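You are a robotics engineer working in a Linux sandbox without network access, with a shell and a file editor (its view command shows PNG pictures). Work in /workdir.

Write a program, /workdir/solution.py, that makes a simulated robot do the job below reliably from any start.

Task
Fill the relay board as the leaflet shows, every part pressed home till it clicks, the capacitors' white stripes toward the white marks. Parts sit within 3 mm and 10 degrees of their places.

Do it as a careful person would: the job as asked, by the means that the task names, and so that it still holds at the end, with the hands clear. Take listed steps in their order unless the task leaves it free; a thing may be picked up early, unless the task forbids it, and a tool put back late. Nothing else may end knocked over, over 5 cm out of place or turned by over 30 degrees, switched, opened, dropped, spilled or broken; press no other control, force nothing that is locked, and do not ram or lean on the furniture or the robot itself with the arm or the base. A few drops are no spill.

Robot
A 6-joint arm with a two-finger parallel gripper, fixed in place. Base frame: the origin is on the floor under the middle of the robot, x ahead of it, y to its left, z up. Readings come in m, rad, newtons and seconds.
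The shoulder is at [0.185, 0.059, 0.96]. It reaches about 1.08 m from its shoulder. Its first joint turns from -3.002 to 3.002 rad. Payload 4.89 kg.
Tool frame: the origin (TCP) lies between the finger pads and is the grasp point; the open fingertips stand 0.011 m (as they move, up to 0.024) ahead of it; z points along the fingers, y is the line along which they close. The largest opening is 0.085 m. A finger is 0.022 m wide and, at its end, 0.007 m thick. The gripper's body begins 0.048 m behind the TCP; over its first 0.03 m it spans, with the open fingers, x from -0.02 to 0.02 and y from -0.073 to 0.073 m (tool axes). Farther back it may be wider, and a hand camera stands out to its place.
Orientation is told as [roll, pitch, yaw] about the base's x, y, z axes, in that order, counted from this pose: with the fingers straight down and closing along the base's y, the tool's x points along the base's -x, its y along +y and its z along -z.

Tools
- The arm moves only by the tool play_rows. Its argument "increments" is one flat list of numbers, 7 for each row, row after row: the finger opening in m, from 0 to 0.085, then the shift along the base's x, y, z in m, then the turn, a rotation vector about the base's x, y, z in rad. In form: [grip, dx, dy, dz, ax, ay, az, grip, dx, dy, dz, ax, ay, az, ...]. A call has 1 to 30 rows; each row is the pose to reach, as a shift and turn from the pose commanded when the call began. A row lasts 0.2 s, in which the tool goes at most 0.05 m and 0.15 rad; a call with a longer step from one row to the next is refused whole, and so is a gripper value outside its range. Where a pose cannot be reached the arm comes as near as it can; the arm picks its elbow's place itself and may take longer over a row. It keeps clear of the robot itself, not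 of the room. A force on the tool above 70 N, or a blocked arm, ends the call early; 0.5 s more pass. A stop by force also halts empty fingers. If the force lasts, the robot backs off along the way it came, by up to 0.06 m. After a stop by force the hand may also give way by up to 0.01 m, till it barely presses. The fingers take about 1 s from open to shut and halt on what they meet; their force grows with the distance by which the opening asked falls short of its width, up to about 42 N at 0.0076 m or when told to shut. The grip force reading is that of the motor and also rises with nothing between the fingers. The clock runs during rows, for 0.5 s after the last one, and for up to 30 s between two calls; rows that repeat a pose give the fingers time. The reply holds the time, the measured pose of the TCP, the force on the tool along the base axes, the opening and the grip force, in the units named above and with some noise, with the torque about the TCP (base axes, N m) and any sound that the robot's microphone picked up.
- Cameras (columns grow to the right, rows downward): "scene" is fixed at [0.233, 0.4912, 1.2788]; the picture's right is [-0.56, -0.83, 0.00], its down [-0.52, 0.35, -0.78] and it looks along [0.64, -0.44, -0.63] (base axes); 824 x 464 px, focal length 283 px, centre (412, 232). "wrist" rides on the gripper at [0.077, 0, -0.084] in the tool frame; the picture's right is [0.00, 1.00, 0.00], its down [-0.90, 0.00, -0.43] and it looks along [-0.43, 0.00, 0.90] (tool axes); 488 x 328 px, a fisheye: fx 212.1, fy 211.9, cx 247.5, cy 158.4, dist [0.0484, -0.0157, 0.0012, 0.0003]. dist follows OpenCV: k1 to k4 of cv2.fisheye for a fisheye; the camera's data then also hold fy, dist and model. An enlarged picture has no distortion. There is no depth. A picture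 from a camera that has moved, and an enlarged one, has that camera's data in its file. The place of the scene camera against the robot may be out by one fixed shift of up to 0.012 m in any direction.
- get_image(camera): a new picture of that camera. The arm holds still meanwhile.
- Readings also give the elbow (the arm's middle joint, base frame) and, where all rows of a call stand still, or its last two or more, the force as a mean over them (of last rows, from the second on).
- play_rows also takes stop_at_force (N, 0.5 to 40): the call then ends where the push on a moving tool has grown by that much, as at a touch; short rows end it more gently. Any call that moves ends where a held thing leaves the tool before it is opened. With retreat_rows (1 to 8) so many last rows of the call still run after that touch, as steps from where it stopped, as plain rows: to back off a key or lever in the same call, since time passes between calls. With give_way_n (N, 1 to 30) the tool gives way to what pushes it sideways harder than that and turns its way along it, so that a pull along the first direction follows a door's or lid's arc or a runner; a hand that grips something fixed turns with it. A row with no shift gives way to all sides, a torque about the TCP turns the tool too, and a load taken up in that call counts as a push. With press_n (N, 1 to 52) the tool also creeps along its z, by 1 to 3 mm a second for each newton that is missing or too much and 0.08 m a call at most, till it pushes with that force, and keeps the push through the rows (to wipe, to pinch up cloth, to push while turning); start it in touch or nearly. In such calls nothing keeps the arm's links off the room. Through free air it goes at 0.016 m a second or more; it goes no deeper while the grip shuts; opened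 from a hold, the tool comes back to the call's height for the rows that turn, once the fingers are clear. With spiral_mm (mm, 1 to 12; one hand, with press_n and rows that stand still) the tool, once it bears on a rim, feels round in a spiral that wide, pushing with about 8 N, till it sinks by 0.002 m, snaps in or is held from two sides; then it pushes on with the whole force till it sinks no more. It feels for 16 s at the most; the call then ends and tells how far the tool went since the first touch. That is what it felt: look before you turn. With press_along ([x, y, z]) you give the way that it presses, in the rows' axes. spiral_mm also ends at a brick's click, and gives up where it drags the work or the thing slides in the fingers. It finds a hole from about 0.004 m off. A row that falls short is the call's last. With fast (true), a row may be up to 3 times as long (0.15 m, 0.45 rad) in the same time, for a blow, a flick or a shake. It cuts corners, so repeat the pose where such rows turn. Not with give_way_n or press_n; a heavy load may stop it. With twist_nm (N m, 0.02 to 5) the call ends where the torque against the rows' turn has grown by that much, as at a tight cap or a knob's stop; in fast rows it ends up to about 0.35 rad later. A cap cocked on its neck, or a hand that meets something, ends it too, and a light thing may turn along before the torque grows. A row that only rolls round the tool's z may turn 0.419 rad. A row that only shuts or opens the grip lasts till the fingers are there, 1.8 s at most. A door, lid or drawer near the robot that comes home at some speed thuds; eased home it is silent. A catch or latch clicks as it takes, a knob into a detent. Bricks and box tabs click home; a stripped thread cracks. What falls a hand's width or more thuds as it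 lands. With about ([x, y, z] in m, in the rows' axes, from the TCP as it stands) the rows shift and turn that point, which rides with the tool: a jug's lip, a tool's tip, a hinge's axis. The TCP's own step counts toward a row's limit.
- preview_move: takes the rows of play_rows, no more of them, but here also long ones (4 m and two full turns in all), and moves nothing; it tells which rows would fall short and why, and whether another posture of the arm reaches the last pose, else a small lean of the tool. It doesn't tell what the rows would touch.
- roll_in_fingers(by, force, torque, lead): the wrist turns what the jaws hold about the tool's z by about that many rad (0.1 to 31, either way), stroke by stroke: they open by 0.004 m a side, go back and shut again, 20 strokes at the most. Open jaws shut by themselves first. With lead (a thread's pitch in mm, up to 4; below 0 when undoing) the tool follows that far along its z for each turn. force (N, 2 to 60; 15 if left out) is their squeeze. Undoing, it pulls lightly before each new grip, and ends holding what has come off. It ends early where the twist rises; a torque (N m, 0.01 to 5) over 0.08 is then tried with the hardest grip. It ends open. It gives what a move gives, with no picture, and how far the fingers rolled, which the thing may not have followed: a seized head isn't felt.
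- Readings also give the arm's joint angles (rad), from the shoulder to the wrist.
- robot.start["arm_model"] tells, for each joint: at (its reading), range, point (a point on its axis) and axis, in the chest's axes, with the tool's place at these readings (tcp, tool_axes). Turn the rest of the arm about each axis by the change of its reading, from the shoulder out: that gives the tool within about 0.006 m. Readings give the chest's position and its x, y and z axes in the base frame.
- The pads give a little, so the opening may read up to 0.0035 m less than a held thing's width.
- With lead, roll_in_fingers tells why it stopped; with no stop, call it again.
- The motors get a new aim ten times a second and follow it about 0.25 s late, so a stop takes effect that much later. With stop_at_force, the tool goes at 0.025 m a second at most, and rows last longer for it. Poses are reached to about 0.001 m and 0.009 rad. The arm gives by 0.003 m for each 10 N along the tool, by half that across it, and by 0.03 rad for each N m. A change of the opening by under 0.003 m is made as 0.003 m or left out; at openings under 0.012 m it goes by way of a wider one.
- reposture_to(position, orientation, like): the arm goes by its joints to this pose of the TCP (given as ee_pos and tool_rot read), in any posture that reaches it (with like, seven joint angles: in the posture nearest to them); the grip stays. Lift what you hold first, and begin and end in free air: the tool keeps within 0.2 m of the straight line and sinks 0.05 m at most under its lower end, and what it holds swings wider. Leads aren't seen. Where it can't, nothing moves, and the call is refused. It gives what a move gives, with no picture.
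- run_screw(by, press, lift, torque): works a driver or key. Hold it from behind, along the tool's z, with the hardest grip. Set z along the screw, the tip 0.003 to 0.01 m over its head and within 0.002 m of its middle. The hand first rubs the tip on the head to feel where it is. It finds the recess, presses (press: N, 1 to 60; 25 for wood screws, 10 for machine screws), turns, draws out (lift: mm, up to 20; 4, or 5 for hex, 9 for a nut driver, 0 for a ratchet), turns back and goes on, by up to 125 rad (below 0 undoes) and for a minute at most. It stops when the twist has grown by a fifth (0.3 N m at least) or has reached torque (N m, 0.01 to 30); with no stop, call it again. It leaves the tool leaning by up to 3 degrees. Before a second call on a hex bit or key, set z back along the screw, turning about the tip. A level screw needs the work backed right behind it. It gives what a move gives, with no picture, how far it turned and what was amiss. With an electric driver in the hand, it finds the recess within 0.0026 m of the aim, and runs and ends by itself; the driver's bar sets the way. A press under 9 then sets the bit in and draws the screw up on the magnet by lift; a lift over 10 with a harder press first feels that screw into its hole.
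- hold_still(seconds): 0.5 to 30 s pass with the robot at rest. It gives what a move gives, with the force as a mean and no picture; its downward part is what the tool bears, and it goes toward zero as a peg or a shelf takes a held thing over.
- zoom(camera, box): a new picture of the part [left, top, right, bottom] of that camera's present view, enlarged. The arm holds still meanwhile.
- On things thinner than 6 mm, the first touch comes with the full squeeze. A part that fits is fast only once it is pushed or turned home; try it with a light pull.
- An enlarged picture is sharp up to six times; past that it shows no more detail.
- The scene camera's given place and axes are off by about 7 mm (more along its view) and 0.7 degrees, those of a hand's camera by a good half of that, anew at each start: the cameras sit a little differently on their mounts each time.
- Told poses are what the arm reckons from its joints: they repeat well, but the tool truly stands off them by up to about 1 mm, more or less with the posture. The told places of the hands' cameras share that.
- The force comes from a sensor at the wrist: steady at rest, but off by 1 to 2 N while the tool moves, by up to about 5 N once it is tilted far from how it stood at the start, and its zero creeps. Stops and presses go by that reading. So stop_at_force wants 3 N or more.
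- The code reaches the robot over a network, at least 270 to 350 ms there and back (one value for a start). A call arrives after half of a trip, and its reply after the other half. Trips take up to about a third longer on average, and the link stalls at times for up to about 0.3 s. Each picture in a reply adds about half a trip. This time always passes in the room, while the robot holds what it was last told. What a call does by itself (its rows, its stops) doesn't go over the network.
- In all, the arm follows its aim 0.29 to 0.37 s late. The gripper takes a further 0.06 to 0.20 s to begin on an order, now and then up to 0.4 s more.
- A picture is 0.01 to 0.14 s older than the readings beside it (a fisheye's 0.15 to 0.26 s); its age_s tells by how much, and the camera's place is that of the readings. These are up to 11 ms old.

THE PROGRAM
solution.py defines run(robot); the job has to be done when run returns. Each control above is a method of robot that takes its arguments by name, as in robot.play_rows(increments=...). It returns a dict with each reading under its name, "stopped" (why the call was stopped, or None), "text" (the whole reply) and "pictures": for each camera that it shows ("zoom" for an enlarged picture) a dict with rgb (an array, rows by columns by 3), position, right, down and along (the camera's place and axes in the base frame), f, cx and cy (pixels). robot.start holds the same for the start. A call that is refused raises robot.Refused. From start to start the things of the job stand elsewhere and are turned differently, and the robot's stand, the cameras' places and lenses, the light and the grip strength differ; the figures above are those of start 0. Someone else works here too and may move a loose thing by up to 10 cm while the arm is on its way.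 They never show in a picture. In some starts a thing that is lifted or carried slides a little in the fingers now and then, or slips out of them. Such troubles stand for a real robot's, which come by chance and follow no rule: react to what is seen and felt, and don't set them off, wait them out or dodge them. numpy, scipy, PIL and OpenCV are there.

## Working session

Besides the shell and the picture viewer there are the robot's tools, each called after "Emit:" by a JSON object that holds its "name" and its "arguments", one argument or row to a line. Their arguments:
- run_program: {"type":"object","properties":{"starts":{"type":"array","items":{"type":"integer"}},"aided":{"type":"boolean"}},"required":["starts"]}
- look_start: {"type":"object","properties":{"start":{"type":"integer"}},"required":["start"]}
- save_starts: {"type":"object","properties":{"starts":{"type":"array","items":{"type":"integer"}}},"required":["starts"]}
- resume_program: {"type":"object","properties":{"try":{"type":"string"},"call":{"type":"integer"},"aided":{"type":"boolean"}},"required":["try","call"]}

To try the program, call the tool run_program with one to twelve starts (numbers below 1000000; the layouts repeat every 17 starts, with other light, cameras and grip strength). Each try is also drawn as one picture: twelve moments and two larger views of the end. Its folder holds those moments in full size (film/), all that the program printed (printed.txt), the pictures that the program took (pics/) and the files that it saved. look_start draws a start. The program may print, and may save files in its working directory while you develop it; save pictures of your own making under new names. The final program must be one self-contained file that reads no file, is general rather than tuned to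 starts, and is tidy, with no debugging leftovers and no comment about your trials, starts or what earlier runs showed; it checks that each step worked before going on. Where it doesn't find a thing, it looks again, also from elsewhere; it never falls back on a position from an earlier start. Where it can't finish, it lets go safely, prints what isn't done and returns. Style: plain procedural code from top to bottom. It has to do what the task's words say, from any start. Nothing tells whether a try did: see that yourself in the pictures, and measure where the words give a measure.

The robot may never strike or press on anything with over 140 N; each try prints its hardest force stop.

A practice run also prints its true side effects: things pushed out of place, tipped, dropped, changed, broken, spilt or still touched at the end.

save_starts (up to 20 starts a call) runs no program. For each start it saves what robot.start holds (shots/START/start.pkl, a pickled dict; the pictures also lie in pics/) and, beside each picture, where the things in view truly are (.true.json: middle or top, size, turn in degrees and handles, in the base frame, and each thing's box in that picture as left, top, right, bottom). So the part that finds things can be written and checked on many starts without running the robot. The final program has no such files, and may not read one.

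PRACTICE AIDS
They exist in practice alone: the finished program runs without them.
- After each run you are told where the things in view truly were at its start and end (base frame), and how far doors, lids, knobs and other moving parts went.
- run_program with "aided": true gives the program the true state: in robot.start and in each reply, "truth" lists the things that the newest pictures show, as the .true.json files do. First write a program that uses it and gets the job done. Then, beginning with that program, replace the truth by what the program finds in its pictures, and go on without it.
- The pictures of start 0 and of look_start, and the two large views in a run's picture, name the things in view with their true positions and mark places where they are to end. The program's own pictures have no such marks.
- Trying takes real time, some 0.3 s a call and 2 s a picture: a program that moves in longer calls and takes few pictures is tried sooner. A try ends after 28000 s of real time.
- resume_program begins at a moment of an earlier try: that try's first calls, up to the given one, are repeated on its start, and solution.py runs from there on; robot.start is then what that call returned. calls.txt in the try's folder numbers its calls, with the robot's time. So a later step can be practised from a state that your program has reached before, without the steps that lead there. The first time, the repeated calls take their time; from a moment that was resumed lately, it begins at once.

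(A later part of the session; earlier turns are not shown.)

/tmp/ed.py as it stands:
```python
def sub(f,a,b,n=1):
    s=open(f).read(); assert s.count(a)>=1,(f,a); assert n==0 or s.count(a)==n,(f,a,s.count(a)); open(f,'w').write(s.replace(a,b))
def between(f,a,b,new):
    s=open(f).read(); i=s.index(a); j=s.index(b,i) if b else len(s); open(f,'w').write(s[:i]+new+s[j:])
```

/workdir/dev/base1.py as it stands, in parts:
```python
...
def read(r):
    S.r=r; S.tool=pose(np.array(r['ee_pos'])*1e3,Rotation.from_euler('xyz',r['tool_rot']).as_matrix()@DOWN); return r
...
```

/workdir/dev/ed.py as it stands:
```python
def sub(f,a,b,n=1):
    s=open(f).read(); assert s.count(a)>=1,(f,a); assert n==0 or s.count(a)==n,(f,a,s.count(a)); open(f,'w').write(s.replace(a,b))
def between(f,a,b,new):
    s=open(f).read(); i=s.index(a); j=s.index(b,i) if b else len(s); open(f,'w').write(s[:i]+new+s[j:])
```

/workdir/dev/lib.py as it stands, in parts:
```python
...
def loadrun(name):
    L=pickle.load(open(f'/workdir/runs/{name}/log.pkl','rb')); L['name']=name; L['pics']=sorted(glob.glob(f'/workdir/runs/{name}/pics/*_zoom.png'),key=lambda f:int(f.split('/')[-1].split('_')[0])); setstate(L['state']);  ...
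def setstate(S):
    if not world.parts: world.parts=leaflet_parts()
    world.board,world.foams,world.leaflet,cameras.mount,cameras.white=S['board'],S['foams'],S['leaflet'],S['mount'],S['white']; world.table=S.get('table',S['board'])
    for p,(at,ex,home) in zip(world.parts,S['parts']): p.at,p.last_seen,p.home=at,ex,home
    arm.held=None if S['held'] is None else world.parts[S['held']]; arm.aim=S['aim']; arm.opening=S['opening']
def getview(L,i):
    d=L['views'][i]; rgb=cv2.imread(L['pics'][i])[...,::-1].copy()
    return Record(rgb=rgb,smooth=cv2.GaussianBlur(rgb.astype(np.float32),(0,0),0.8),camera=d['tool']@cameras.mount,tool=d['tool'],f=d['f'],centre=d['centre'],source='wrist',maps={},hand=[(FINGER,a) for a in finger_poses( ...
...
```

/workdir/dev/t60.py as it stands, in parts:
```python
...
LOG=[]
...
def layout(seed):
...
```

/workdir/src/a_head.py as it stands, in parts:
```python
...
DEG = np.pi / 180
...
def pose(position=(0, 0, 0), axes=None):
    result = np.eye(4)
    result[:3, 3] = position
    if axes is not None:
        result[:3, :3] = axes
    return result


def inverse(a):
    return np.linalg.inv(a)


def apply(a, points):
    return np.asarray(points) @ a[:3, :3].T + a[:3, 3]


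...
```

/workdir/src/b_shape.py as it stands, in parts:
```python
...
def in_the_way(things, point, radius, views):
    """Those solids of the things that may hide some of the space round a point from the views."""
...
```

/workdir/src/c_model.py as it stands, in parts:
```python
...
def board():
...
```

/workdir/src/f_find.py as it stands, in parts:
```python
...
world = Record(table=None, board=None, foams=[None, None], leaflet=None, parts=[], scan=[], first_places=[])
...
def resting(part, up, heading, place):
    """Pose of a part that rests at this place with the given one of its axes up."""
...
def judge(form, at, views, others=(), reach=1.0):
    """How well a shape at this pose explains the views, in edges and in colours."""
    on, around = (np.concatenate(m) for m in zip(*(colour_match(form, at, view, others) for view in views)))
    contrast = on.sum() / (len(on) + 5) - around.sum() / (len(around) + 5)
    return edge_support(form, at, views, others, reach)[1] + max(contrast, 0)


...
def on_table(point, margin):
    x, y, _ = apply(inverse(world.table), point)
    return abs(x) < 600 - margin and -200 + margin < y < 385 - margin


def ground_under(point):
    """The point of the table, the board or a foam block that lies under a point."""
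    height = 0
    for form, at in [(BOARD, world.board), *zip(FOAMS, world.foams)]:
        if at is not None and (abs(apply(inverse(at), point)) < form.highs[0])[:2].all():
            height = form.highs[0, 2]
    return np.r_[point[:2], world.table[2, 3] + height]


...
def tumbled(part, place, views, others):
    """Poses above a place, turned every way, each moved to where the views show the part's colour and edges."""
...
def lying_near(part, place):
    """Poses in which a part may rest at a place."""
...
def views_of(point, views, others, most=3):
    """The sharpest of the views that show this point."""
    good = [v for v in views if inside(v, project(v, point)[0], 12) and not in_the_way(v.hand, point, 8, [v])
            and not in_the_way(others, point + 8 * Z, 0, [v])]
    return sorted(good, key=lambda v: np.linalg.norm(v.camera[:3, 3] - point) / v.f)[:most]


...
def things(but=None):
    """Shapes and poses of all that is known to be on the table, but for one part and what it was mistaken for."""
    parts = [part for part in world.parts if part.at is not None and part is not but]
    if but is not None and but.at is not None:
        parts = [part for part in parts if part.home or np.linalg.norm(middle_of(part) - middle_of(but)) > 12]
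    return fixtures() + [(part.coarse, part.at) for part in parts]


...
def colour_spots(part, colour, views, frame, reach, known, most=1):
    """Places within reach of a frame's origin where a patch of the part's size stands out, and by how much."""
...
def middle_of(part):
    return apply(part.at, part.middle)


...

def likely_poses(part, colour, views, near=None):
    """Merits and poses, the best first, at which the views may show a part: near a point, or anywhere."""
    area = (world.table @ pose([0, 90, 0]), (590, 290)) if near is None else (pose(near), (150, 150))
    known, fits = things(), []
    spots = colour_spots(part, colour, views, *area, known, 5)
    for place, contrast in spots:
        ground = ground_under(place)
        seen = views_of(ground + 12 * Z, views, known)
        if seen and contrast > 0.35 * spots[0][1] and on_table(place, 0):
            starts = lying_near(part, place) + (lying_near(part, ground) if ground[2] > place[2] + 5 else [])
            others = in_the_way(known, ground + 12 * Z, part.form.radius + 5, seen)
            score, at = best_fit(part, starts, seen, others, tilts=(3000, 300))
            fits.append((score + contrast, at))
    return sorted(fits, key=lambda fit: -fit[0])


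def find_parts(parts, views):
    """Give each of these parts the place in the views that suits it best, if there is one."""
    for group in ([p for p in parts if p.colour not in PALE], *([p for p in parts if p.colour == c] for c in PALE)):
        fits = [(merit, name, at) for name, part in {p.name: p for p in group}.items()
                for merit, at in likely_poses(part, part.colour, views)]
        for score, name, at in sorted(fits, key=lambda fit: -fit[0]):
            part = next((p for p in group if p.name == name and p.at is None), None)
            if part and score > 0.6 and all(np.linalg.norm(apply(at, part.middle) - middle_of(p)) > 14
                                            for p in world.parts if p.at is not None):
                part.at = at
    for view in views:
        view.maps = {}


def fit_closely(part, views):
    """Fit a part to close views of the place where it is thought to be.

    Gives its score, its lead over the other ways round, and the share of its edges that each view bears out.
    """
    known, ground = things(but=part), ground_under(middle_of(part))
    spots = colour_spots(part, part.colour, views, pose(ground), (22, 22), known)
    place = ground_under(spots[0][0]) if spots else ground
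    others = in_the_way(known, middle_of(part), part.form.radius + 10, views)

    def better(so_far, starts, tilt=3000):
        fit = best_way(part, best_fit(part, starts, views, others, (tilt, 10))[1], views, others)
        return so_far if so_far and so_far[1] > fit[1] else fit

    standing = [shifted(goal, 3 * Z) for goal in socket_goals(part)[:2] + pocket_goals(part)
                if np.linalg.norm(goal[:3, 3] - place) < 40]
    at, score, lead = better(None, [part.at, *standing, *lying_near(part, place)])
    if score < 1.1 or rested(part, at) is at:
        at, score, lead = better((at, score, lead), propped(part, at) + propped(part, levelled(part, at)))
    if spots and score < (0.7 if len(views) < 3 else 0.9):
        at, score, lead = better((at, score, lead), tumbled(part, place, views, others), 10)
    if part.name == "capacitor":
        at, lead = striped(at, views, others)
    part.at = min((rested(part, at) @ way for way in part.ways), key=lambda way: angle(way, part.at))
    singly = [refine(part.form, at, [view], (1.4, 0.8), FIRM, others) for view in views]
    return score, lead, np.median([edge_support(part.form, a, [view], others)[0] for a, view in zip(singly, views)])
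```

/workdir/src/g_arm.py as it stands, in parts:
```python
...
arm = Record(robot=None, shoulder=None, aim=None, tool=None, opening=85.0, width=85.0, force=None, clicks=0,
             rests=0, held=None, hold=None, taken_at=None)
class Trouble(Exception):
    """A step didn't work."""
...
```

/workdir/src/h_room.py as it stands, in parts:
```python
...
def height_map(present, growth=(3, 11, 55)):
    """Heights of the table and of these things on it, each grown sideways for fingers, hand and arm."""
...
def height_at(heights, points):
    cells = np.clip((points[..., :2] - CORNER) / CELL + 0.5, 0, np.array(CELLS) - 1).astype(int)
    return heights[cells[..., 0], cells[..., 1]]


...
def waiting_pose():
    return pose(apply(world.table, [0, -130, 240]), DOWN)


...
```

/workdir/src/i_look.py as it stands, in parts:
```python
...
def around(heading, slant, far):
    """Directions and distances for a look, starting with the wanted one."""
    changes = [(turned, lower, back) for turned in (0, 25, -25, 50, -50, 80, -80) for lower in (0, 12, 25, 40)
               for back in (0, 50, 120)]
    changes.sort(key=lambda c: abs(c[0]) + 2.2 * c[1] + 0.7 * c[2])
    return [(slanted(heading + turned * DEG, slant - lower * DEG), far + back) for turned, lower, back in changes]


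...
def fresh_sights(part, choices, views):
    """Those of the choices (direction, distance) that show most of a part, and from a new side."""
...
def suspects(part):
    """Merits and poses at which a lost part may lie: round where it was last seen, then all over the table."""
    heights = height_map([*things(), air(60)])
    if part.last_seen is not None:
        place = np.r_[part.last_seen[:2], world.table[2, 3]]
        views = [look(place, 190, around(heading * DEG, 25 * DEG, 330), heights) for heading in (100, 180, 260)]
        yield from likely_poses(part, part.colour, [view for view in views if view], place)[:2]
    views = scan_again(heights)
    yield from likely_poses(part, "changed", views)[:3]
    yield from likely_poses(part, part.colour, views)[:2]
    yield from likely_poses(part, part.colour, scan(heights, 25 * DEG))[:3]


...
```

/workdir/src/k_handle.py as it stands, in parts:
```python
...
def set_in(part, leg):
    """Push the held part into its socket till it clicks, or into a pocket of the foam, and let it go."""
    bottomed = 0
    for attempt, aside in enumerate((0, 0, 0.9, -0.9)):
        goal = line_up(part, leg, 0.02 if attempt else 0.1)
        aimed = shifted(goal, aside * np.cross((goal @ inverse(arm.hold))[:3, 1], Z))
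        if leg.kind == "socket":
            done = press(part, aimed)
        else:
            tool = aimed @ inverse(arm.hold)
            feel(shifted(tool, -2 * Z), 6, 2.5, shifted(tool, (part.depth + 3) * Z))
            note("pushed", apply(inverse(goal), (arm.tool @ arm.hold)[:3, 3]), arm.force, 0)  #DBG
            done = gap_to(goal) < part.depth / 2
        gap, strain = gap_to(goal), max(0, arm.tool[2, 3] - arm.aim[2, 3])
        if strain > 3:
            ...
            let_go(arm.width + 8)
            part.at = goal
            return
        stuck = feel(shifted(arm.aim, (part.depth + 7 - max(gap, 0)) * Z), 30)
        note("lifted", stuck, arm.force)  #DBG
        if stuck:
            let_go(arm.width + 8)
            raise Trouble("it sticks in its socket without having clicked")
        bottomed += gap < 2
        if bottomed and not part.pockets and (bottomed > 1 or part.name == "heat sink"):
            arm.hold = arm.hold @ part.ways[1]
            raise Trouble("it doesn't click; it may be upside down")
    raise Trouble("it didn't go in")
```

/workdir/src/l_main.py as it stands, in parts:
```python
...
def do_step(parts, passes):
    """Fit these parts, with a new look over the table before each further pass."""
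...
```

```bash
cd /workdir && export OMP_NUM_THREADS=1 OPENBLAS_NUM_THREADS=1; cat > dev/e_tmp.py <<'EOF'
exec(open('/workdir/dev/ed.py').read())
f='src/f_find.py'
sub(f,'''    """How well a shape at this pose explains the views, in edges and in colours."""
''','''    """How well a shape at this pose explains the views, in edges and in colours. It can't be inside the ground."""
    middle = apply(at, form.middle)
    if middle[2] < ground_under(middle, 8)[2]:
        return -1.0
''')
sub(f,'''def ground_under(point):
    """The point of the table, the board or a foam block that lies under a point."""''','''def ground_under(point, inset=0):
    """The point of the table, the board or a foam block that lies under a point, so far within their edges."""''')
sub(f,"< form.highs[0])[:2].all()","< form.highs[0] - inset)[:2].all()")
sub(f,'''    spots = colour_spots(part, colour, views, *area, known, 5)
    for place, contrast in spots:
        ground = ground_under(place)
        seen = views_of(ground + 12 * Z, views, known)
        if seen and contrast > 0.35 * spots[0][1] and on_table(place, 0):
            starts = lying_near(part, place) + (lying_near(part, ground) if ground[2] > place[2] + 5 else [])
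            others = in_the_way(known, ground + 12 * Z, part.form.radius + 5, seen)
''','''    spots = colour_spots(part, colour, views, *area, known, 5)
    for height in (17, 29, 41) if part.last_seen is not None else ():
        spots += colour_spots(part, colour, views, world.board @ pose(height * Z), (145, 100), known)
    for place, contrast in spots:
        ground = max(ground_under(place), place, key=lambda point: point[2])
        seen = views_of(ground + 12 * Z, views, known)
        if seen and contrast > 0.35 * max(spot[1] for spot in spots) and on_table(place, 0):
            starts = lying_near(part, place) + (lying_near(part, ground) if ground[2] > place[2] + 5 else [])
            others = in_the_way(known, ground + 12 * Z, part.form.radius + 5, seen)
''')
sub(f,'''    known, ground = things(but=part), ground_under(middle_of(part))
    spots = colour_spots(part, part.colour, views, pose(ground), (22, 22), known)
    place = ground_under(spots[0][0]) if spots else ground
''','''    known, ground = things(but=part), ground_under(middle_of(part))
    ground[2] = max(ground[2], middle_of(part)[2] - 19)
    spots = colour_spots(part, part.colour, views, pose(ground), (22, 22), known)
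    place = ground_under(spots[0][0]) if spots else ground
''')
sub(f,"tumbled(part, place, views, others), 10)","tumbled(part, spots[0][0], views, others), 10)")
EOF
python3 dev/e_tmp.py; cat > dev/t67.py <<'EOF'
# replay of the search after each slip: suspects from the three near views
from lib import *
def note(*a,**k): pass
for name in sys.argv[1:]:
    L=loadrun(name)
    for e in L['log']:
        if 'TROUBLE' in e['txt'] and 'slipped' in e['txt']:
            setstate(e['state']); p=next(p for p in world.parts if p.at is None and p.name in e['txt'] and p.last_seen is not None)
            V=[getview(L,i) for i in range(e['nviews'],e['nviews']+3)]
            p.rests+=[up for up in (Z,X,Y,-Z) if np.max(np.array(p.rests)@up)<0.4]
            good=next(f for f in L['log'] if f['call']>e['call'] and f['txt'].startswith('before grip') and p.name in next(g['txt'] for g in L['log'][::-1] if g['call']<=f['call'] and g['txt'].startswith('LEG')))
            B=inverse(world.board); t0=time.time(); r=likely_poses(p,p.colour,V,np.r_[p.last_seen[:2],world.table[2,3]])
            print(name[9:],p.name,'true',apply(B@good['at'],p.middle).round(),[(round(float(m),2),(apply(a,p.middle)-apply(good['at'],p.middle)).round().astype(int).tolist()) for m,a in r[:3]],f'{time.time()-t0:.0f}s',flush=True)
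EOF
python3 dev/t67.py 024_start2028 024_start2029 023_start2010 023_start2015 022_start2005 022_start2006 022_start2007
```

```text
2028 red fuse true [-78.  -1.  48.] [(1.3, [0, 2, -12]), (1.26, [2, 29, -28]), (1.06, [1, 1, -2])] 3s
2028 fuse cover true [-361. -101.   19.] [(1.56, [0, 0, 0]), (0.6, [33, 0, 0]), (0.32, [-32, 0, 0])] 3s
2029 3-way plug true [382. 126.   8.] [(1.93, [0, 0, 0])] 1s
2010 orange relay true [-164.    8.   15.] [(1.09, [7, 2, -3]), (0.53, [-8, -20, 41]), (0.37, [-4, -20, 38])] 3s
2015 fuse cover true [-389.  186.   18.] [(1.48, [4, -2, 0]), (0.75, [-18, 10, 0]), (0.5, [27, -15, 0])] 3s
2005 blue relay true [-84. 151.  11.] [(2.12, [0, 0, 0])] 1s
2005 timer true [431.  28.   8.] [(1.64, [0, 0, 0])] 1s
2005 timer true [168.  71.  20.] [(0.92, [11, 0, -13]), (0.19, [-7, 23, 47]), (0.13, [-1, 24, 37])] 5s
2006 green fuse true [-259.  248.    5.] [(2.09, [0, -1, 1])] 1s
2007 blue relay true [-198. -108.   11.] [(1.28, [3, 4, 1])] 1s
2007 capacitor true [292. -99.  12.] [(1.61, [0, -1, 0])] 1s
```

```bash
cd /workdir && export OMP_NUM_THREADS=1 OPENBLAS_NUM_THREADS=1; cat > dev/e_tmp.py <<'EOF'
exec(open('/workdir/dev/ed.py').read())
f='src/f_find.py'
sub(f,'''def likely_poses(part, colour, views, near=None):
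    """Merits and poses, the best first, at which the views may show a part: near a point, or anywhere."""''','''def likely_poses(part, colour, views, near=None, fallen=True):
    """Merits and poses, the best first, at which the views may show a part: near a point, or anywhere.

    A fallen part may also lie on the board and on what stands there.
    """''')
sub(f,"for height in (17, 29, 41) if part.last_seen is not None else ():","for height in (17, 29, 41) if fallen else ():")
sub(f,"for merit, at in likely_poses(part, part.colour, views)]","for merit, at in likely_poses(part, part.colour, views, fallen=False)]")
f='src/i_look.py'
sub(f,"[view for view in views if view], place)[:2]","[view for view in views if view], place)[:3]")
sub(f,"likely_poses(part, part.colour, views)[:2]","likely_poses(part, part.colour, views)[:3]")
EOF
python3 dev/e_tmp.py; cat > dev/t68.py <<'EOF'
from lib import *
def note(*a,**k): pass
L=loadrun('024_start2028'); e=next(e for e in L['log'] if e['call']==661); setstate(e['state']); p=world.parts[6]; good=e['at']; B=inverse(world.board)
V=[getview(L,i) for i in (e['nviews']-2,e['nviews']-1)]
e0=next(e for e in L['log'] if e['call']==256 and 'TROUBLE' in e['txt']); W=[getview(L,i) for i in range(e0['nviews'],e0['nviews']+3)]
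p.rests+=[Z,Y,-Z]; p.at=None
for m,a in likely_poses(p,p.colour,W,np.r_[apply(good,p.middle)[:2],world.table[2,3]])[:3]:
    p.at=a; t0=time.time(); vis=len(list(fresh_sights(p,around(0,40*DEG,200),[]))); r=fit_closely(p,V); print(round(m,2),vis,np.array(r),(apply(p.at,p.middle)-apply(good,p.middle)).round(1),f'{time.time()-t0:.0f}s')
EOF
python3 dev/t68.py; sed -n 1,30p dev/t56.py | cut -c1-200
```

```text
1.3 69 [1.42 0.4  0.83] [-0.  0.  0.] 8s
1.24 0 [0.91 0.11 0.57] [  1.   29.6 -22.5] 2s
1.06 84 [1.41 0.41 0.83] [-0.  0.  0.] 2s
exec(open('dev/lib.py').read())
# survey regression: argv gain, names...
TR=pickle.load(open('dev/truth.pkl','rb'))
NAMES={'cream timer module':'timer','clear fuse cover':'fuse cover','purple capacitor':'capacitor','two-way terminal plug':'2-way plug','three-way terminal plug':'3-way plug','four-way terminal plug':
gain=float(sys.argv[1])
for name in sys.argv[2:]:
    t0=time.time()
    if '_' in name:
        L=loadrun(name); setstate(event(L,'survey')['state']); V=[getview(L,i) for i in range(10)]; s=int(name.split('start')[1])%17
        world.parts=leaflet_parts(); world.foams=[None,None]
    else: s=int(name); V,C=survey(s)
    for v in V: v.smooth=np.minimum(v.smooth*gain,255); v.maps={}
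    if gain!=1: balance(V)
    find_loose_things(V); msg=[]
    T=[(NAMES.get(t['name'],t['name']),np.array(t['centre'])*1e3,t) for t in TR[s]]
    for p in world.parts:
        if p.at is None: msg.append(f'MISSING {p.name}'); continue
        c=apply(p.at,p.form.middle); d=[np.linalg.norm(c-q) for n,q,t in T if n==p.name]
        if d and min(d)>19: msg.append(f'{p.name} off {min(d):.0f}')
    print(name,"; ".join(msg),end=" | ",flush=True)
print()
```

```bash
cd /workdir && export OMP_NUM_THREADS=1 OPENBLAS_NUM_THREADS=1; cat > dev/e_tmp.py <<'EOF'
exec(open('/workdir/dev/ed.py').read())
f='src/k_handle.py'
sub(f,'''    """Push the held part into its socket till it clicks, or into a pocket of the foam, and let it go."""
    bottomed = 0
''','''    """Push the held part into its socket till it clicks, or into a pocket of the foam, and let it go.

    Upside down, the heat sink goes in without a click, and a knob or the cover doesn't go in at all.
    """
    bottomed, hollow = False, part.name == "heat sink"
''')
between(f,'        bottomed += gap < 2','    raise Trouble("it didn\'t go in")','''        bottomed = bottomed or gap < 2
        if bottomed and hollow:
            break
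    if not part.pockets and bottomed == hollow:
        arm.hold = arm.hold @ part.ways[1]
        raise Trouble("it doesn't click; it may be upside down")
''')
EOF
python3 dev/e_tmp.py; cat > dev/t69.py <<'EOF'
# a part has fallen on any side, on the table or on the board; the parts before it are seated
from t60 import *
import collections
res=collections.Counter()
for seed in range(int(sys.argv[1]),int(sys.argv[2])):
    layout(1000+seed); r=np.random.default_rng(seed); k=seed%18; p=world.parts[k]
    for q in world.parts[:k]: q.at,q.home=world.board@q.socket,True
    H=height_map(things(but=p),(3,))[0]; onboard=seed//18%2
    for _ in range(3000):
        up=[Z,-Z,X,-X,Y,-Y][r.integers(6)]
        if p.pockets and up is Z: continue
        xy=r.uniform([-135,-90],[135,90]) if onboard else r.uniform([-330,-160],[330,150])
        g=ground_under(apply(world.board,[*xy,0])); at=resting(p,up,r.uniform(0,6.3),g)
        if (g[2]>world.board[2,3]+5)==onboard and abs(height_at(H,apply(at,p.skin))-g[2]).max()<1: break
    else: continue
    p.at=at; LOG.clear(); N[0]=0; arm.aim=arm.tool=waiting_pose(); arm.held=None; arm.opening=arm.width=85.; t0=time.time()
    try: do_step([p],1)
    except Exception: LOG.append(traceback.format_exc()[-300:])
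    res[onboard,p.home]+=1; seen=[]; [seen.append(x) for x in LOG if x not in seen]
    if not p.home or N[0]>4 or 'TROUBLE' in str(LOG): print(seed,p.name,'up',up.astype(int),'board' if onboard else 'table',xy.round(),N[0],'legs',p.home,f'{time.time()-t0:.0f}s','; '.join(seen).replace(p.name,'')[:110],flush=True)
print(dict(res))
EOF
(timeout 560 python3 dev/t69.py 0 108 > v/o1.txt 2>&1 & timeout 560 python3 dev/t69.py 108 216 > v/o2.txt 2>&1; wait); cat v/o1.txt v/o2.txt
```

```text
{(0, True): 54, (1, True): 54}
/workdir/src/l_main.py:20: RuntimeWarning: invalid value encountered in arccos
  note("LEG", part.name, leg.kind, np.arccos(-leg.grip[2, 2]) / DEG, leg.grip[2, 0] < -0.1, float(leg.opening))  #DBG
```

```bash
cd /workdir; ls; cat dev/build.sh; diff -r src old/src_024 | head -150
```

```text
dev
old
pics
runs
shots
solution.py
src
start0
v
#!/bin/bash
# build.sh dbg | final
cd /workdir
if [ "$1" = final ]; then cat src/*.py | grep -v '#DBG' > solution.py; else cat src/*.py dev/dbg.py $2 > solution.py; fi
python3 -m py_compile solution.py && rm -rf __pycache__ && wc -l solution.py
diff -r src/f_find.py old/src_024/f_find.py
58,61c58
<     """How well a shape at this pose explains the views, in edges and in colours. It can't be inside the ground."""
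<     middle = apply(at, form.middle)
<     if middle[2] < ground_under(middle, 8)[2]:
<         return -1.0
---
>     """How well a shape at this pose explains the views, in edges and in colours."""
128,129c125,126
< def ground_under(point, inset=0):
<     """The point of the table, the board or a foam block that lies under a point, so far within their edges."""
---
> def ground_under(point):
>     """The point of the table, the board or a foam block that lies under a point."""
132c129
<         if at is not None and (abs(apply(inverse(at), point)) < form.highs[0] - inset)[:2].all():
---
>         if at is not None and (abs(apply(inverse(at), point)) < form.highs[0])[:2].all():
255,259c252,253
< def likely_poses(part, colour, views, near=None, fallen=True):
<     """Merits and poses, the best first, at which the views may show a part: near a point, or anywhere.
< 
<     A fallen part may also lie on the board and on what stands there.
<     """
---
> def likely_poses(part, colour, views, near=None):
>     """Merits and poses, the best first, at which the views may show a part: near a point, or anywhere."""
263,264d256
<     for height in (17, 29, 41) if fallen else ():
<         spots += colour_spots(part, colour, views, world.board @ pose(height * Z), (145, 100), known)
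266c258
<         ground = max(ground_under(place), place, key=lambda point: point[2])
---
>         ground = ground_under(place)
268c260
<         if seen and contrast > 0.35 * max(spot[1] for spot in spots) and on_table(place, 0):
---
>         if seen and contrast > 0.35 * spots[0][1] and on_table(place, 0):
280c272
<                 for merit, at in likely_poses(part, part.colour, views, fallen=False)]
---
>                 for merit, at in likely_poses(part, part.colour, views)]
296d287
<     ground[2] = max(ground[2], middle_of(part)[2] - 19)
311c302
<         at, score, lead = better((at, score, lead), tumbled(part, spots[0][0], views, others), 10)
---
>         at, score, lead = better((at, score, lead), tumbled(part, place, views, others), 10)
diff -r src/i_look.py old/src_024/i_look.py
215c215
<         yield from likely_poses(part, part.colour, [view for view in views if view], place)[:3]
---
>         yield from likely_poses(part, part.colour, [view for view in views if view], place)[:2]
218c218
<     yield from likely_poses(part, part.colour, views)[:3]
---
>     yield from likely_poses(part, part.colour, views)[:2]
diff -r src/k_handle.py old/src_024/k_handle.py
203,207c203,204
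<     """Push the held part into its socket till it clicks, or into a pocket of the foam, and let it go.
< 
<     Upside down, the heat sink goes in without a click, and a knob or the cover doesn't go in at all.
<     """
<     bottomed, hollow = False, part.name == "heat sink"
---
>     """Push the held part into its socket till it clicks, or into a pocket of the foam, and let it go."""
>     bottomed = 0
231,236c228,231
<         bottomed = bottomed or gap < 2
<         if bottomed and hollow:
<             break
<     if not part.pockets and bottomed == hollow:
<         arm.hold = arm.hold @ part.ways[1]
<         raise Trouble("it doesn't click; it may be upside down")
---
>         bottomed += gap < 2
>         if bottomed and not part.pockets and (bottomed > 1 or part.name == "heat sink"):
>             arm.hold = arm.hold @ part.ways[1]
>             raise Trouble("it doesn't click; it may be upside down")
```

```bash
cd /workdir; cat dev/t69.py; ps aux | grep python | head
```

```text
# a part has fallen on any side, on the table or on the board; the parts before it are seated
from t60 import *
import collections
res=collections.Counter()
for seed in range(int(sys.argv[1]),int(sys.argv[2])):
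    layout(1000+seed); r=np.random.default_rng(seed); k=seed%18; p=world.parts[k]
    for q in world.parts[:k]: q.at,q.home=world.board@q.socket,True
    H=height_map(things(but=p),(3,))[0]; onboard=seed//18%2
    for _ in range(3000):
        up=[Z,-Z,X,-X,Y,-Y][r.integers(6)]
        if p.pockets and up is Z: continue
        xy=r.uniform([-135,-90],[135,90]) if onboard else r.uniform([-330,-160],[330,150])
        g=ground_under(apply(world.board,[*xy,0])); at=resting(p,up,r.uniform(0,6.3),g)
        if (g[2]>world.board[2,3]+5)==onboard and abs(height_at(H,apply(at,p.skin))-g[2]).max()<1: break
    else: continue
    p.at=at; LOG.clear(); N[0]=0; arm.aim=arm.tool=waiting_pose(); arm.held=None; arm.opening=arm.width=85.; t0=time.time()
    try: do_step([p],1)
    except Exception: LOG.append(traceback.format_exc()[-300:])
    res[onboard,p.home]+=1; seen=[]; [seen.append(x) for x in LOG if x not in seen]
    if not p.home or N[0]>4 or 'TROUBLE' in str(LOG): print(seed,p.name,'up',up.astype(int),'board' if onboard else 'table',xy.round(),N[0],'legs',p.home,f'{time.time()-t0:.0f}s','; '.join(seen).replace(p.name,'')[:110],flush=True)
print(dict(res))
agent    19506  0.0  0.0   4320  2632 ?        S    01:09   0:00 grep python
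```

```bash
cd /workdir; cat src/f_find.py
```

```text
# ---------------------------------------------------------------- finding how a part lies

LOOSE, FIRM = np.diag([0.02] * 3 + [20] * 3), np.diag([3.0] * 3 + [3000] * 3)
world = Record(table=None, board=None, foams=[None, None], leaflet=None, parts=[], scan=[], first_places=[])


def level_give(at, tilt=3000):
    """Stiffness that lets a thing slide and turn on the table, but hardly rise or tilt."""
    up = np.outer(at[2, :3], at[2, :3])
    return np.block([[0.02 * np.eye(3) + tilt / 1000 * up, 0 * up], [0 * up, 10 * up + tilt * (np.eye(3) - up)]])


def resting(part, up, heading, place):
    """Pose of a part that rests at this place with the given one of its axes up."""
    level = unit(np.cross(up, Z)) if abs(up[2]) < 0.9 else X
    axes = turn(Z * heading) @ np.array([level, np.cross(up, level), up])
    if part.barrel and abs(up[2]) < 0.9:
        below = part.high[0]
    else:
        below = -((corners(part.form.low, part.form.high) - part.middle) @ up).min()
    return pose(place + Z * below - axes @ part.middle, axes)


def colour_match(form, at, view, others):
    """How well each pixel on a shape has its colour, and how much of the body's colour lies round it."""
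    eye = view.camera[:3, 3]
    pixels, depth = project(view, apply(at, corners(form.low - 3, form.high + 3)))
    pixels = np.stack(np.meshgrid(*np.linspace(pixels.min(0), pixels.max(0), 48).T), -1)
    rays = np.c_[(pixels.reshape(-1, 2) - view.centre) / view.f, np.ones(48 * 48)] @ view.camera[:3, :3].T
    back = inverse(at)
    far = cast(form, apply(back, eye), rays @ back[:3, :3].T).min(0)
    hit = np.isfinite(far)
    points = eye + np.where(hit, far, depth.min())[:, None] * rays
    seen = inside(view, pixels).ravel() & ~hidden(points, eye, [*view.hand, *others])
    local, body = apply(back, points), sample(colour_map(view, form.solids[0].colour), pixels).ravel()
    agreement, other = body.copy(), (1 - body) * (1 - 0.6 * sample(colour_map(view, "table"), pixels).ravel())
    for solid in form.paint:
        if solid.colour != form.solids[0].colour:
            within = ((local > solid.low - 0.05) & (local < solid.high + 0.05)).all(1)
            mark = sample(colour_map(view, "red"), pixels).ravel() if solid.colour == "red" else other
            agreement[within] = mark[within]
    rim = cv2.dilate(hit.reshape(48, 48).astype(np.uint8), np.ones((5, 5), np.uint8)).ravel() > hit
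    return agreement[seen & hit], body[seen & rim]


def edge_support(form, at, views, others=(), reach=1.0):
    """The share of a shape's edges that the views bear out, and the same weighed by how many they show."""
    found = count = 0.0
    for view in views:
        match = match_edges(form, at, view, reach, others)
        if match:
            found += (match.weight * np.exp(-(match.error / np.maximum(0.4 * reach, 0.7 * match.scale)) ** 2)).sum()
            count += np.where(match.soft, 0.2, 1).sum()
    return found / (count + 5), (found - 0.4 * count) / (0.3 * len(form.edges) * len(views))


def judge(form, at, views, others=(), reach=1.0):
    """How well a shape at this pose explains the views, in edges and in colours. It can't be inside the ground."""
    middle = apply(at, form.middle)
    if middle[2] < ground_under(middle, 8)[2]:
        return -1.0
    on, around = (np.concatenate(m) for m in zip(*(colour_match(form, at, view, others) for view in views)))
    contrast = on.sum() / (len(on) + 5) - around.sum() / (len(around) + 5)
    return edge_support(form, at, views, others, reach)[1] + max(contrast, 0)


def alike(part, a, b, degrees=35):
    """Whether two poses of a part are turned about the same, where its symmetries are allowed for."""
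    return ((a @ part.ways) * b)[:, :3, :3].sum((1, 2)).max() > 1 + 2 * np.cos(degrees * DEG)


def other_ways(part, at):
    """The poses that fill about the same room, each once."""
    size = part.high - part.low
    rolls = turn(np.arange(0, 360, 20 if part.barrel else 360)[:, None] * DEG * Z)
    turns = [a for a in Rotation.create_group("O").as_matrix() if (abs(a) @ size < 1.45 * size).all()]
    ways = []
    for way in (at @ pose(part.middle, a @ roll) @ pose(-part.middle) for a in turns for roll in rolls):
        if not any(alike(part, way, known, 10) for known in ways):
            ways.append(way)
    return ways


def best_fit(part, starts, views, others, tilts=(3000, 10)):
    """Fit the part from each start, held level so stiffly at first and at last. Gives the best score and its pose."""
    rough = [refine(part.coarse, at, views[:2], (7, 4, 2.1), level_give(at, tilts[0]), others) for at in starts]
    rough.sort(key=lambda at: -judge(part.coarse, at, views[:2], others, 2.0))
    fits = [refine(part.coarse, at, views, (3, 2.1, 1.2, 0.8), level_give(at, tilts[1]), others)
            for at in rough[:3 + len(starts) // 20]]
    return max(((judge(part.coarse, at, views, others), at) for at in fits), key=lambda fit: fit[0])


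def best_way(part, at, views, others):
    """Settle which way round a part lies. Gives its pose, its score and its lead over the other ways."""
    ways = sorted(other_ways(part, at), key=lambda way: -judge(part.coarse, way, views, others, 2.5))
    fits = [refine(part.coarse, way, views, (2.1, 1.2, 0.8), LOOSE, others) for way in ways[:8]]
    scores = np.array([judge(part.form, at, views, others) for at in fits])
    best = refine(part.form, fits[scores.argmax()], views, (1.2, 0.8, 0.5), LOOSE, others)
    second = max((score for score, at in zip(scores, fits) if not alike(part, at, best)), default=0)
    return best, scores.max(), scores.max() - second


def striped(at, views, others):
    """Turn a capacitor till its stripe is where the views show a pale band. Gives its pose and how sure that is."""
    angles, sides = np.arange(360) * DEG, np.zeros((2, 360))
    out = np.c_[np.sin(angles), -np.cos(angles), 0 * angles]
    for view in views:
        eye = view.camera[:3, 3]
        for radius, z, half in ((10.4, 40.2, 26), (11.3, 40.2, 24), (12.5, 12, 24), (12.5, 28, 24)):
            points, normals = apply(at, radius * out + z * Z), (Z if z > 40 else out) @ at[:3, :3].T
            pixels = project(view, points)[0]
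            seen = (dot(normals, unit(eye - points)) > 0.2) & inside(view, pixels)
            seen &= ~hidden(points, eye, [*view.hand, *others])
            pale = np.where(seen, np.log(sample(view.smooth, pixels[None])[0, :, 1] + 8), np.nan)
            rise = np.nan_to_num([np.roll(pale, -k) - np.roll(pale, k) for k in (2, 3, 5, 8)]).clip(-1, 1).mean(0)
            sides += [np.roll(rise, half), -np.roll(rise, -half)]
    scores = sides.min(0) + sides.mean(0)
    best = angles[scores.argmax()]
    lead = (scores.max() - scores[np.cos(angles - best) < 0.5].max()) / 10
    return at @ pose(axes=turn(best * Z)) if lead > 0.07 else at, lead


def on_table(point, margin):
    x, y, _ = apply(inverse(world.table), point)
    return abs(x) < 600 - margin and -200 + margin < y < 385 - margin


def ground_under(point, inset=0):
    """The point of the table, the board or a foam block that lies under a point, so far within their edges."""
    height = 0
    for form, at in [(BOARD, world.board), *zip(FOAMS, world.foams)]:
        if at is not None and (abs(apply(inverse(at), point)) < form.highs[0] - inset)[:2].all():
            height = form.highs[0, 2]
    return np.r_[point[:2], world.table[2, 3] + height]


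def nearest_side(part, direction):
    """The outward normal of that side of a part which faces most nearly this way, in the part's frame."""
    if part.barrel and abs(direction[2]) < 0.7:
        return unit(direction * (X + Y))
    return np.sign(direction) * np.eye(3)[abs(direction).argmax()]


def levelled(part, at):
    """The nearest pose in which a part lies flat on the ground."""
    flat, middle = nearest_side(part, at[2, :3]), apply(at, part.middle)
    middle[2] = apply(resting(part, flat, 0, ground_under(middle)), part.middle)[2]
    return pose(middle, at[:3, :3] @ turn(np.cross(flat, at[2, :3]))) @ pose(-part.middle)


def rested(part, at):
    """The pose in which a part lies flat, if this one is hardly another."""
    level = levelled(part, at)
    return level if angle(at, level) < 4 * DEG and -2.5 < apply(at - level, part.middle)[2] < 1.2 else at


def propped(part, at):
    """Poses round this one in which the part leans on something."""
    middle = apply(at, part.middle)
    return [pose(middle + 0.15 * tilt * Z, turn(turn(Z * a * DEG) @ X * tilt * DEG)) @ pose(-middle) @ at
            for tilt in (14, 28) for a in range(0, 360, 45)]


def tumbled(part, place, views, others):
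    """Poses above a place, turned every way, each moved to where the views show the part's colour and edges."""
    random, count = np.random.default_rng(int(abs(views[-1].camera).sum())), 150
    body = part.skin[part.skin[:, 2] >= 0] - part.middle
    axes = Rotation.from_quat(random.normal(size=(count, 4))).as_matrix()
    points = 1.2 * body[random.permutation(len(body))[:100]] @ axes.transpose(0, 2, 1)
    middles = np.tile(place + 14 * Z, (count, 1))
    for spread in (12, 8, 5, 3, 2):
        tries = middles + random.normal(0, spread, (16, count, 3)) * (np.arange(16) > 0)[:, None, None]
        cover = sum(sample(colour_map(view, part.colour), project(view, tries[:, :, None] + points)[0]).mean(2)
                    for view in views)
        middles = tries[cover.argmax(0), np.arange(count)]
    poses = [pose(middle, a) @ pose(-part.middle) for middle, a in zip(middles, axes)]
    return [refine(part.coarse, at, views[:2], (7, 7), LOOSE, others) for at in poses]


def lying_near(part, place):
    """Poses in which a part may rest at a place."""
    starts = []
    for at in (resting(part, up, heading * DEG, place) for up in part.rests for heading in range(0, 360, 30)):
        if len(part.ways) == 1 or not any(alike(part, at, known, 10) for known in starts):
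            starts.append(at)
    return starts


def views_of(point, views, others, most=3):
    """The sharpest of the views that show this point."""
    good = [v for v in views if inside(v, project(v, point)[0], 12) and not in_the_way(v.hand, point, 8, [v])
            and not in_the_way(others, point + 8 * Z, 0, [v])]
    return sorted(good, key=lambda v: np.linalg.norm(v.camera[:3, 3] - point) / v.f)[:most]


def fixtures():
    found = [(BOARD, world.board), *zip(FOAMS, world.foams), (LEAFLET, world.leaflet), (CARTON, world.table)]
    return [(form, at) for form, at in found if at is not None]


def things(but=None):
    """Shapes and poses of all that is known to be on the table, but for one part and what it was mistaken for."""
    parts = [part for part in world.parts if part.at is not None and part is not but]
    if but is not None and but.at is not None:
        parts = [part for part in parts if part.home or np.linalg.norm(middle_of(part) - middle_of(but)) > 12]
    return fixtures() + [(part.coarse, part.at) for part in parts]


def loose_parts():
    return [part for part in world.parts if part.at is not None and not part.home]


def shift_board(at):
    """The board has come to another pose, with the parts that are on it."""
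    for part in world.parts:
        if part.home:
            part.at = at @ inverse(world.board) @ part.at
    world.board = at


def find_leaflet(views):
    turns = np.arange(-30, 31, 3) * DEG
    spot, _ = find_rectangles(views, "paper", world.table @ pose([0, 240, 0]), (120, 100), (421, 70, 20), turns,
                              [(BOARD, world.board)], 5)[0]
    fits = [spot @ pose([x, -35, 0], turn(-29.7 * DEG * X)) for x in (-12, 0, 12)]
    fits = [refine(LEAFLET, at, views, (14, 9, 5, 3, 2), level_give(at)) for at in fits]
    world.leaflet = max(fits, key=lambda at: edge_support(LEAFLET, at, views, reach=3)[1])


def find_foam(side, views):
    """Find the left (0) or the right (1) foam block."""
    near, form = world.table @ pose([560 * side - 280, 0, 0]), FOAMS[side]
    spot, _ = find_rectangles(views, "pink", near, (150, 150), (196, 124, 18), np.arange(-40, 41, 4) * DEG, step=4)[0]
    world.foams[side] = refine(form, spot, views, (7, 4, 2.5, 1.5, 1), level_give(spot))


def colour_spots(part, colour, views, frame, reach, known, most=1):
    """Places within reach of a frame's origin where a patch of the part's size stands out, and by how much."""
    size = np.sort(part.high - part.low)[::-1]
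    turns = span(0, np.pi, 15 * DEG) if size[0] > 60 else [0]
    footprint = (*(size[:2] if size[0] > 60 else [np.sqrt(size[0] * size[1])] * 2), 0.7 * size[2])
    found = find_rectangles(views, colour, frame, reach, footprint, turns, known, most=most)
    return [(spot[:3, 3], contrast) for spot, contrast in found if contrast > 0.15]


def middle_of(part):
    return apply(part.at, part.middle)


def lose(part, near):
    """Forget how a part lies; it is to be looked for near this point."""
    part.at, part.last_seen = None, near


def likely_poses(part, colour, views, near=None, fallen=True):
    """Merits and poses, the best first, at which the views may show a part: near a point, or anywhere.

    A fallen part may also lie on the board and on what stands there.
    """
    area = (world.table @ pose([0, 90, 0]), (590, 290)) if near is None else (pose(near), (150, 150))
    known, fits = things(), []
    spots = colour_spots(part, colour, views, *area, known, 5)
    for height in (17, 29, 41) if fallen else ():
        spots += colour_spots(part, colour, views, world.board @ pose(height * Z), (145, 100), known)
    for place, contrast in spots:
        ground = max(ground_under(place), place, key=lambda point: point[2])
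        seen = views_of(ground + 12 * Z, views, known)
        if seen and contrast > 0.35 * max(spot[1] for spot in spots) and on_table(place, 0):
            starts = lying_near(part, place) + (lying_near(part, ground) if ground[2] > place[2] + 5 else [])
            others = in_the_way(known, ground + 12 * Z, part.form.radius + 5, seen)
            score, at = best_fit(part, starts, seen, others, tilts=(3000, 300))
            fits.append((score + contrast, at))
    return sorted(fits, key=lambda fit: -fit[0])


def find_parts(parts, views):
    """Give each of these parts the place in the views that suits it best, if there is one."""
    for group in ([p for p in parts if p.colour not in PALE], *([p for p in parts if p.colour == c] for c in PALE)):
        fits = [(merit, name, at) for name, part in {p.name: p for p in group}.items()
                for merit, at in likely_poses(part, part.colour, views, fallen=False)]
        for score, name, at in sorted(fits, key=lambda fit: -fit[0]):
            part = next((p for p in group if p.name == name and p.at is None), None)
            if part and score > 0.6 and all(np.linalg.norm(apply(at, part.middle) - middle_of(p)) > 14
                                            for p in world.parts if p.at is not None):
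                part.at = at
    for view in views:
        view.maps = {}


def fit_closely(part, views):
    """Fit a part to close views of the place where it is thought to be.

    Gives its score, its lead over the other ways round, and the share of its edges that each view bears out.
    """
    known, ground = things(but=part), ground_under(middle_of(part))
    ground[2] = max(ground[2], middle_of(part)[2] - 19)
    spots = colour_spots(part, part.colour, views, pose(ground), (22, 22), known)
    place = ground_under(spots[0][0]) if spots else ground
    others = in_the_way(known, middle_of(part), part.form.radius + 10, views)

    def better(so_far, starts, tilt=3000):
        fit = best_way(part, best_fit(part, starts, views, others, (tilt, 10))[1], views, others)
        return so_far if so_far and so_far[1] > fit[1] else fit

    standing = [shifted(goal, 3 * Z) for goal in socket_goals(part)[:2] + pocket_goals(part)
                if np.linalg.norm(goal[:3, 3] - place) < 40]
    at, score, lead = better(None, [part.at, *standing, *lying_near(part, place)])
    if score < 1.1 or rested(part, at) is at:
        at, score, lead = better((at, score, lead), propped(part, at) + propped(part, levelled(part, at)))
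    if spots and score < (0.7 if len(views) < 3 else 0.9):
        at, score, lead = better((at, score, lead), tumbled(part, spots[0][0], views, others), 10)
    if part.name == "capacitor":
        at, lead = striped(at, views, others)
    part.at = min((rested(part, at) @ way for way in part.ways), key=lambda way: angle(way, part.at))
    singly = [refine(part.form, at, [view], (1.4, 0.8), FIRM, others) for view in views]
    return score, lead, np.median([edge_support(part.form, a, [view], others)[0] for a, view in zip(singly, views)])
```

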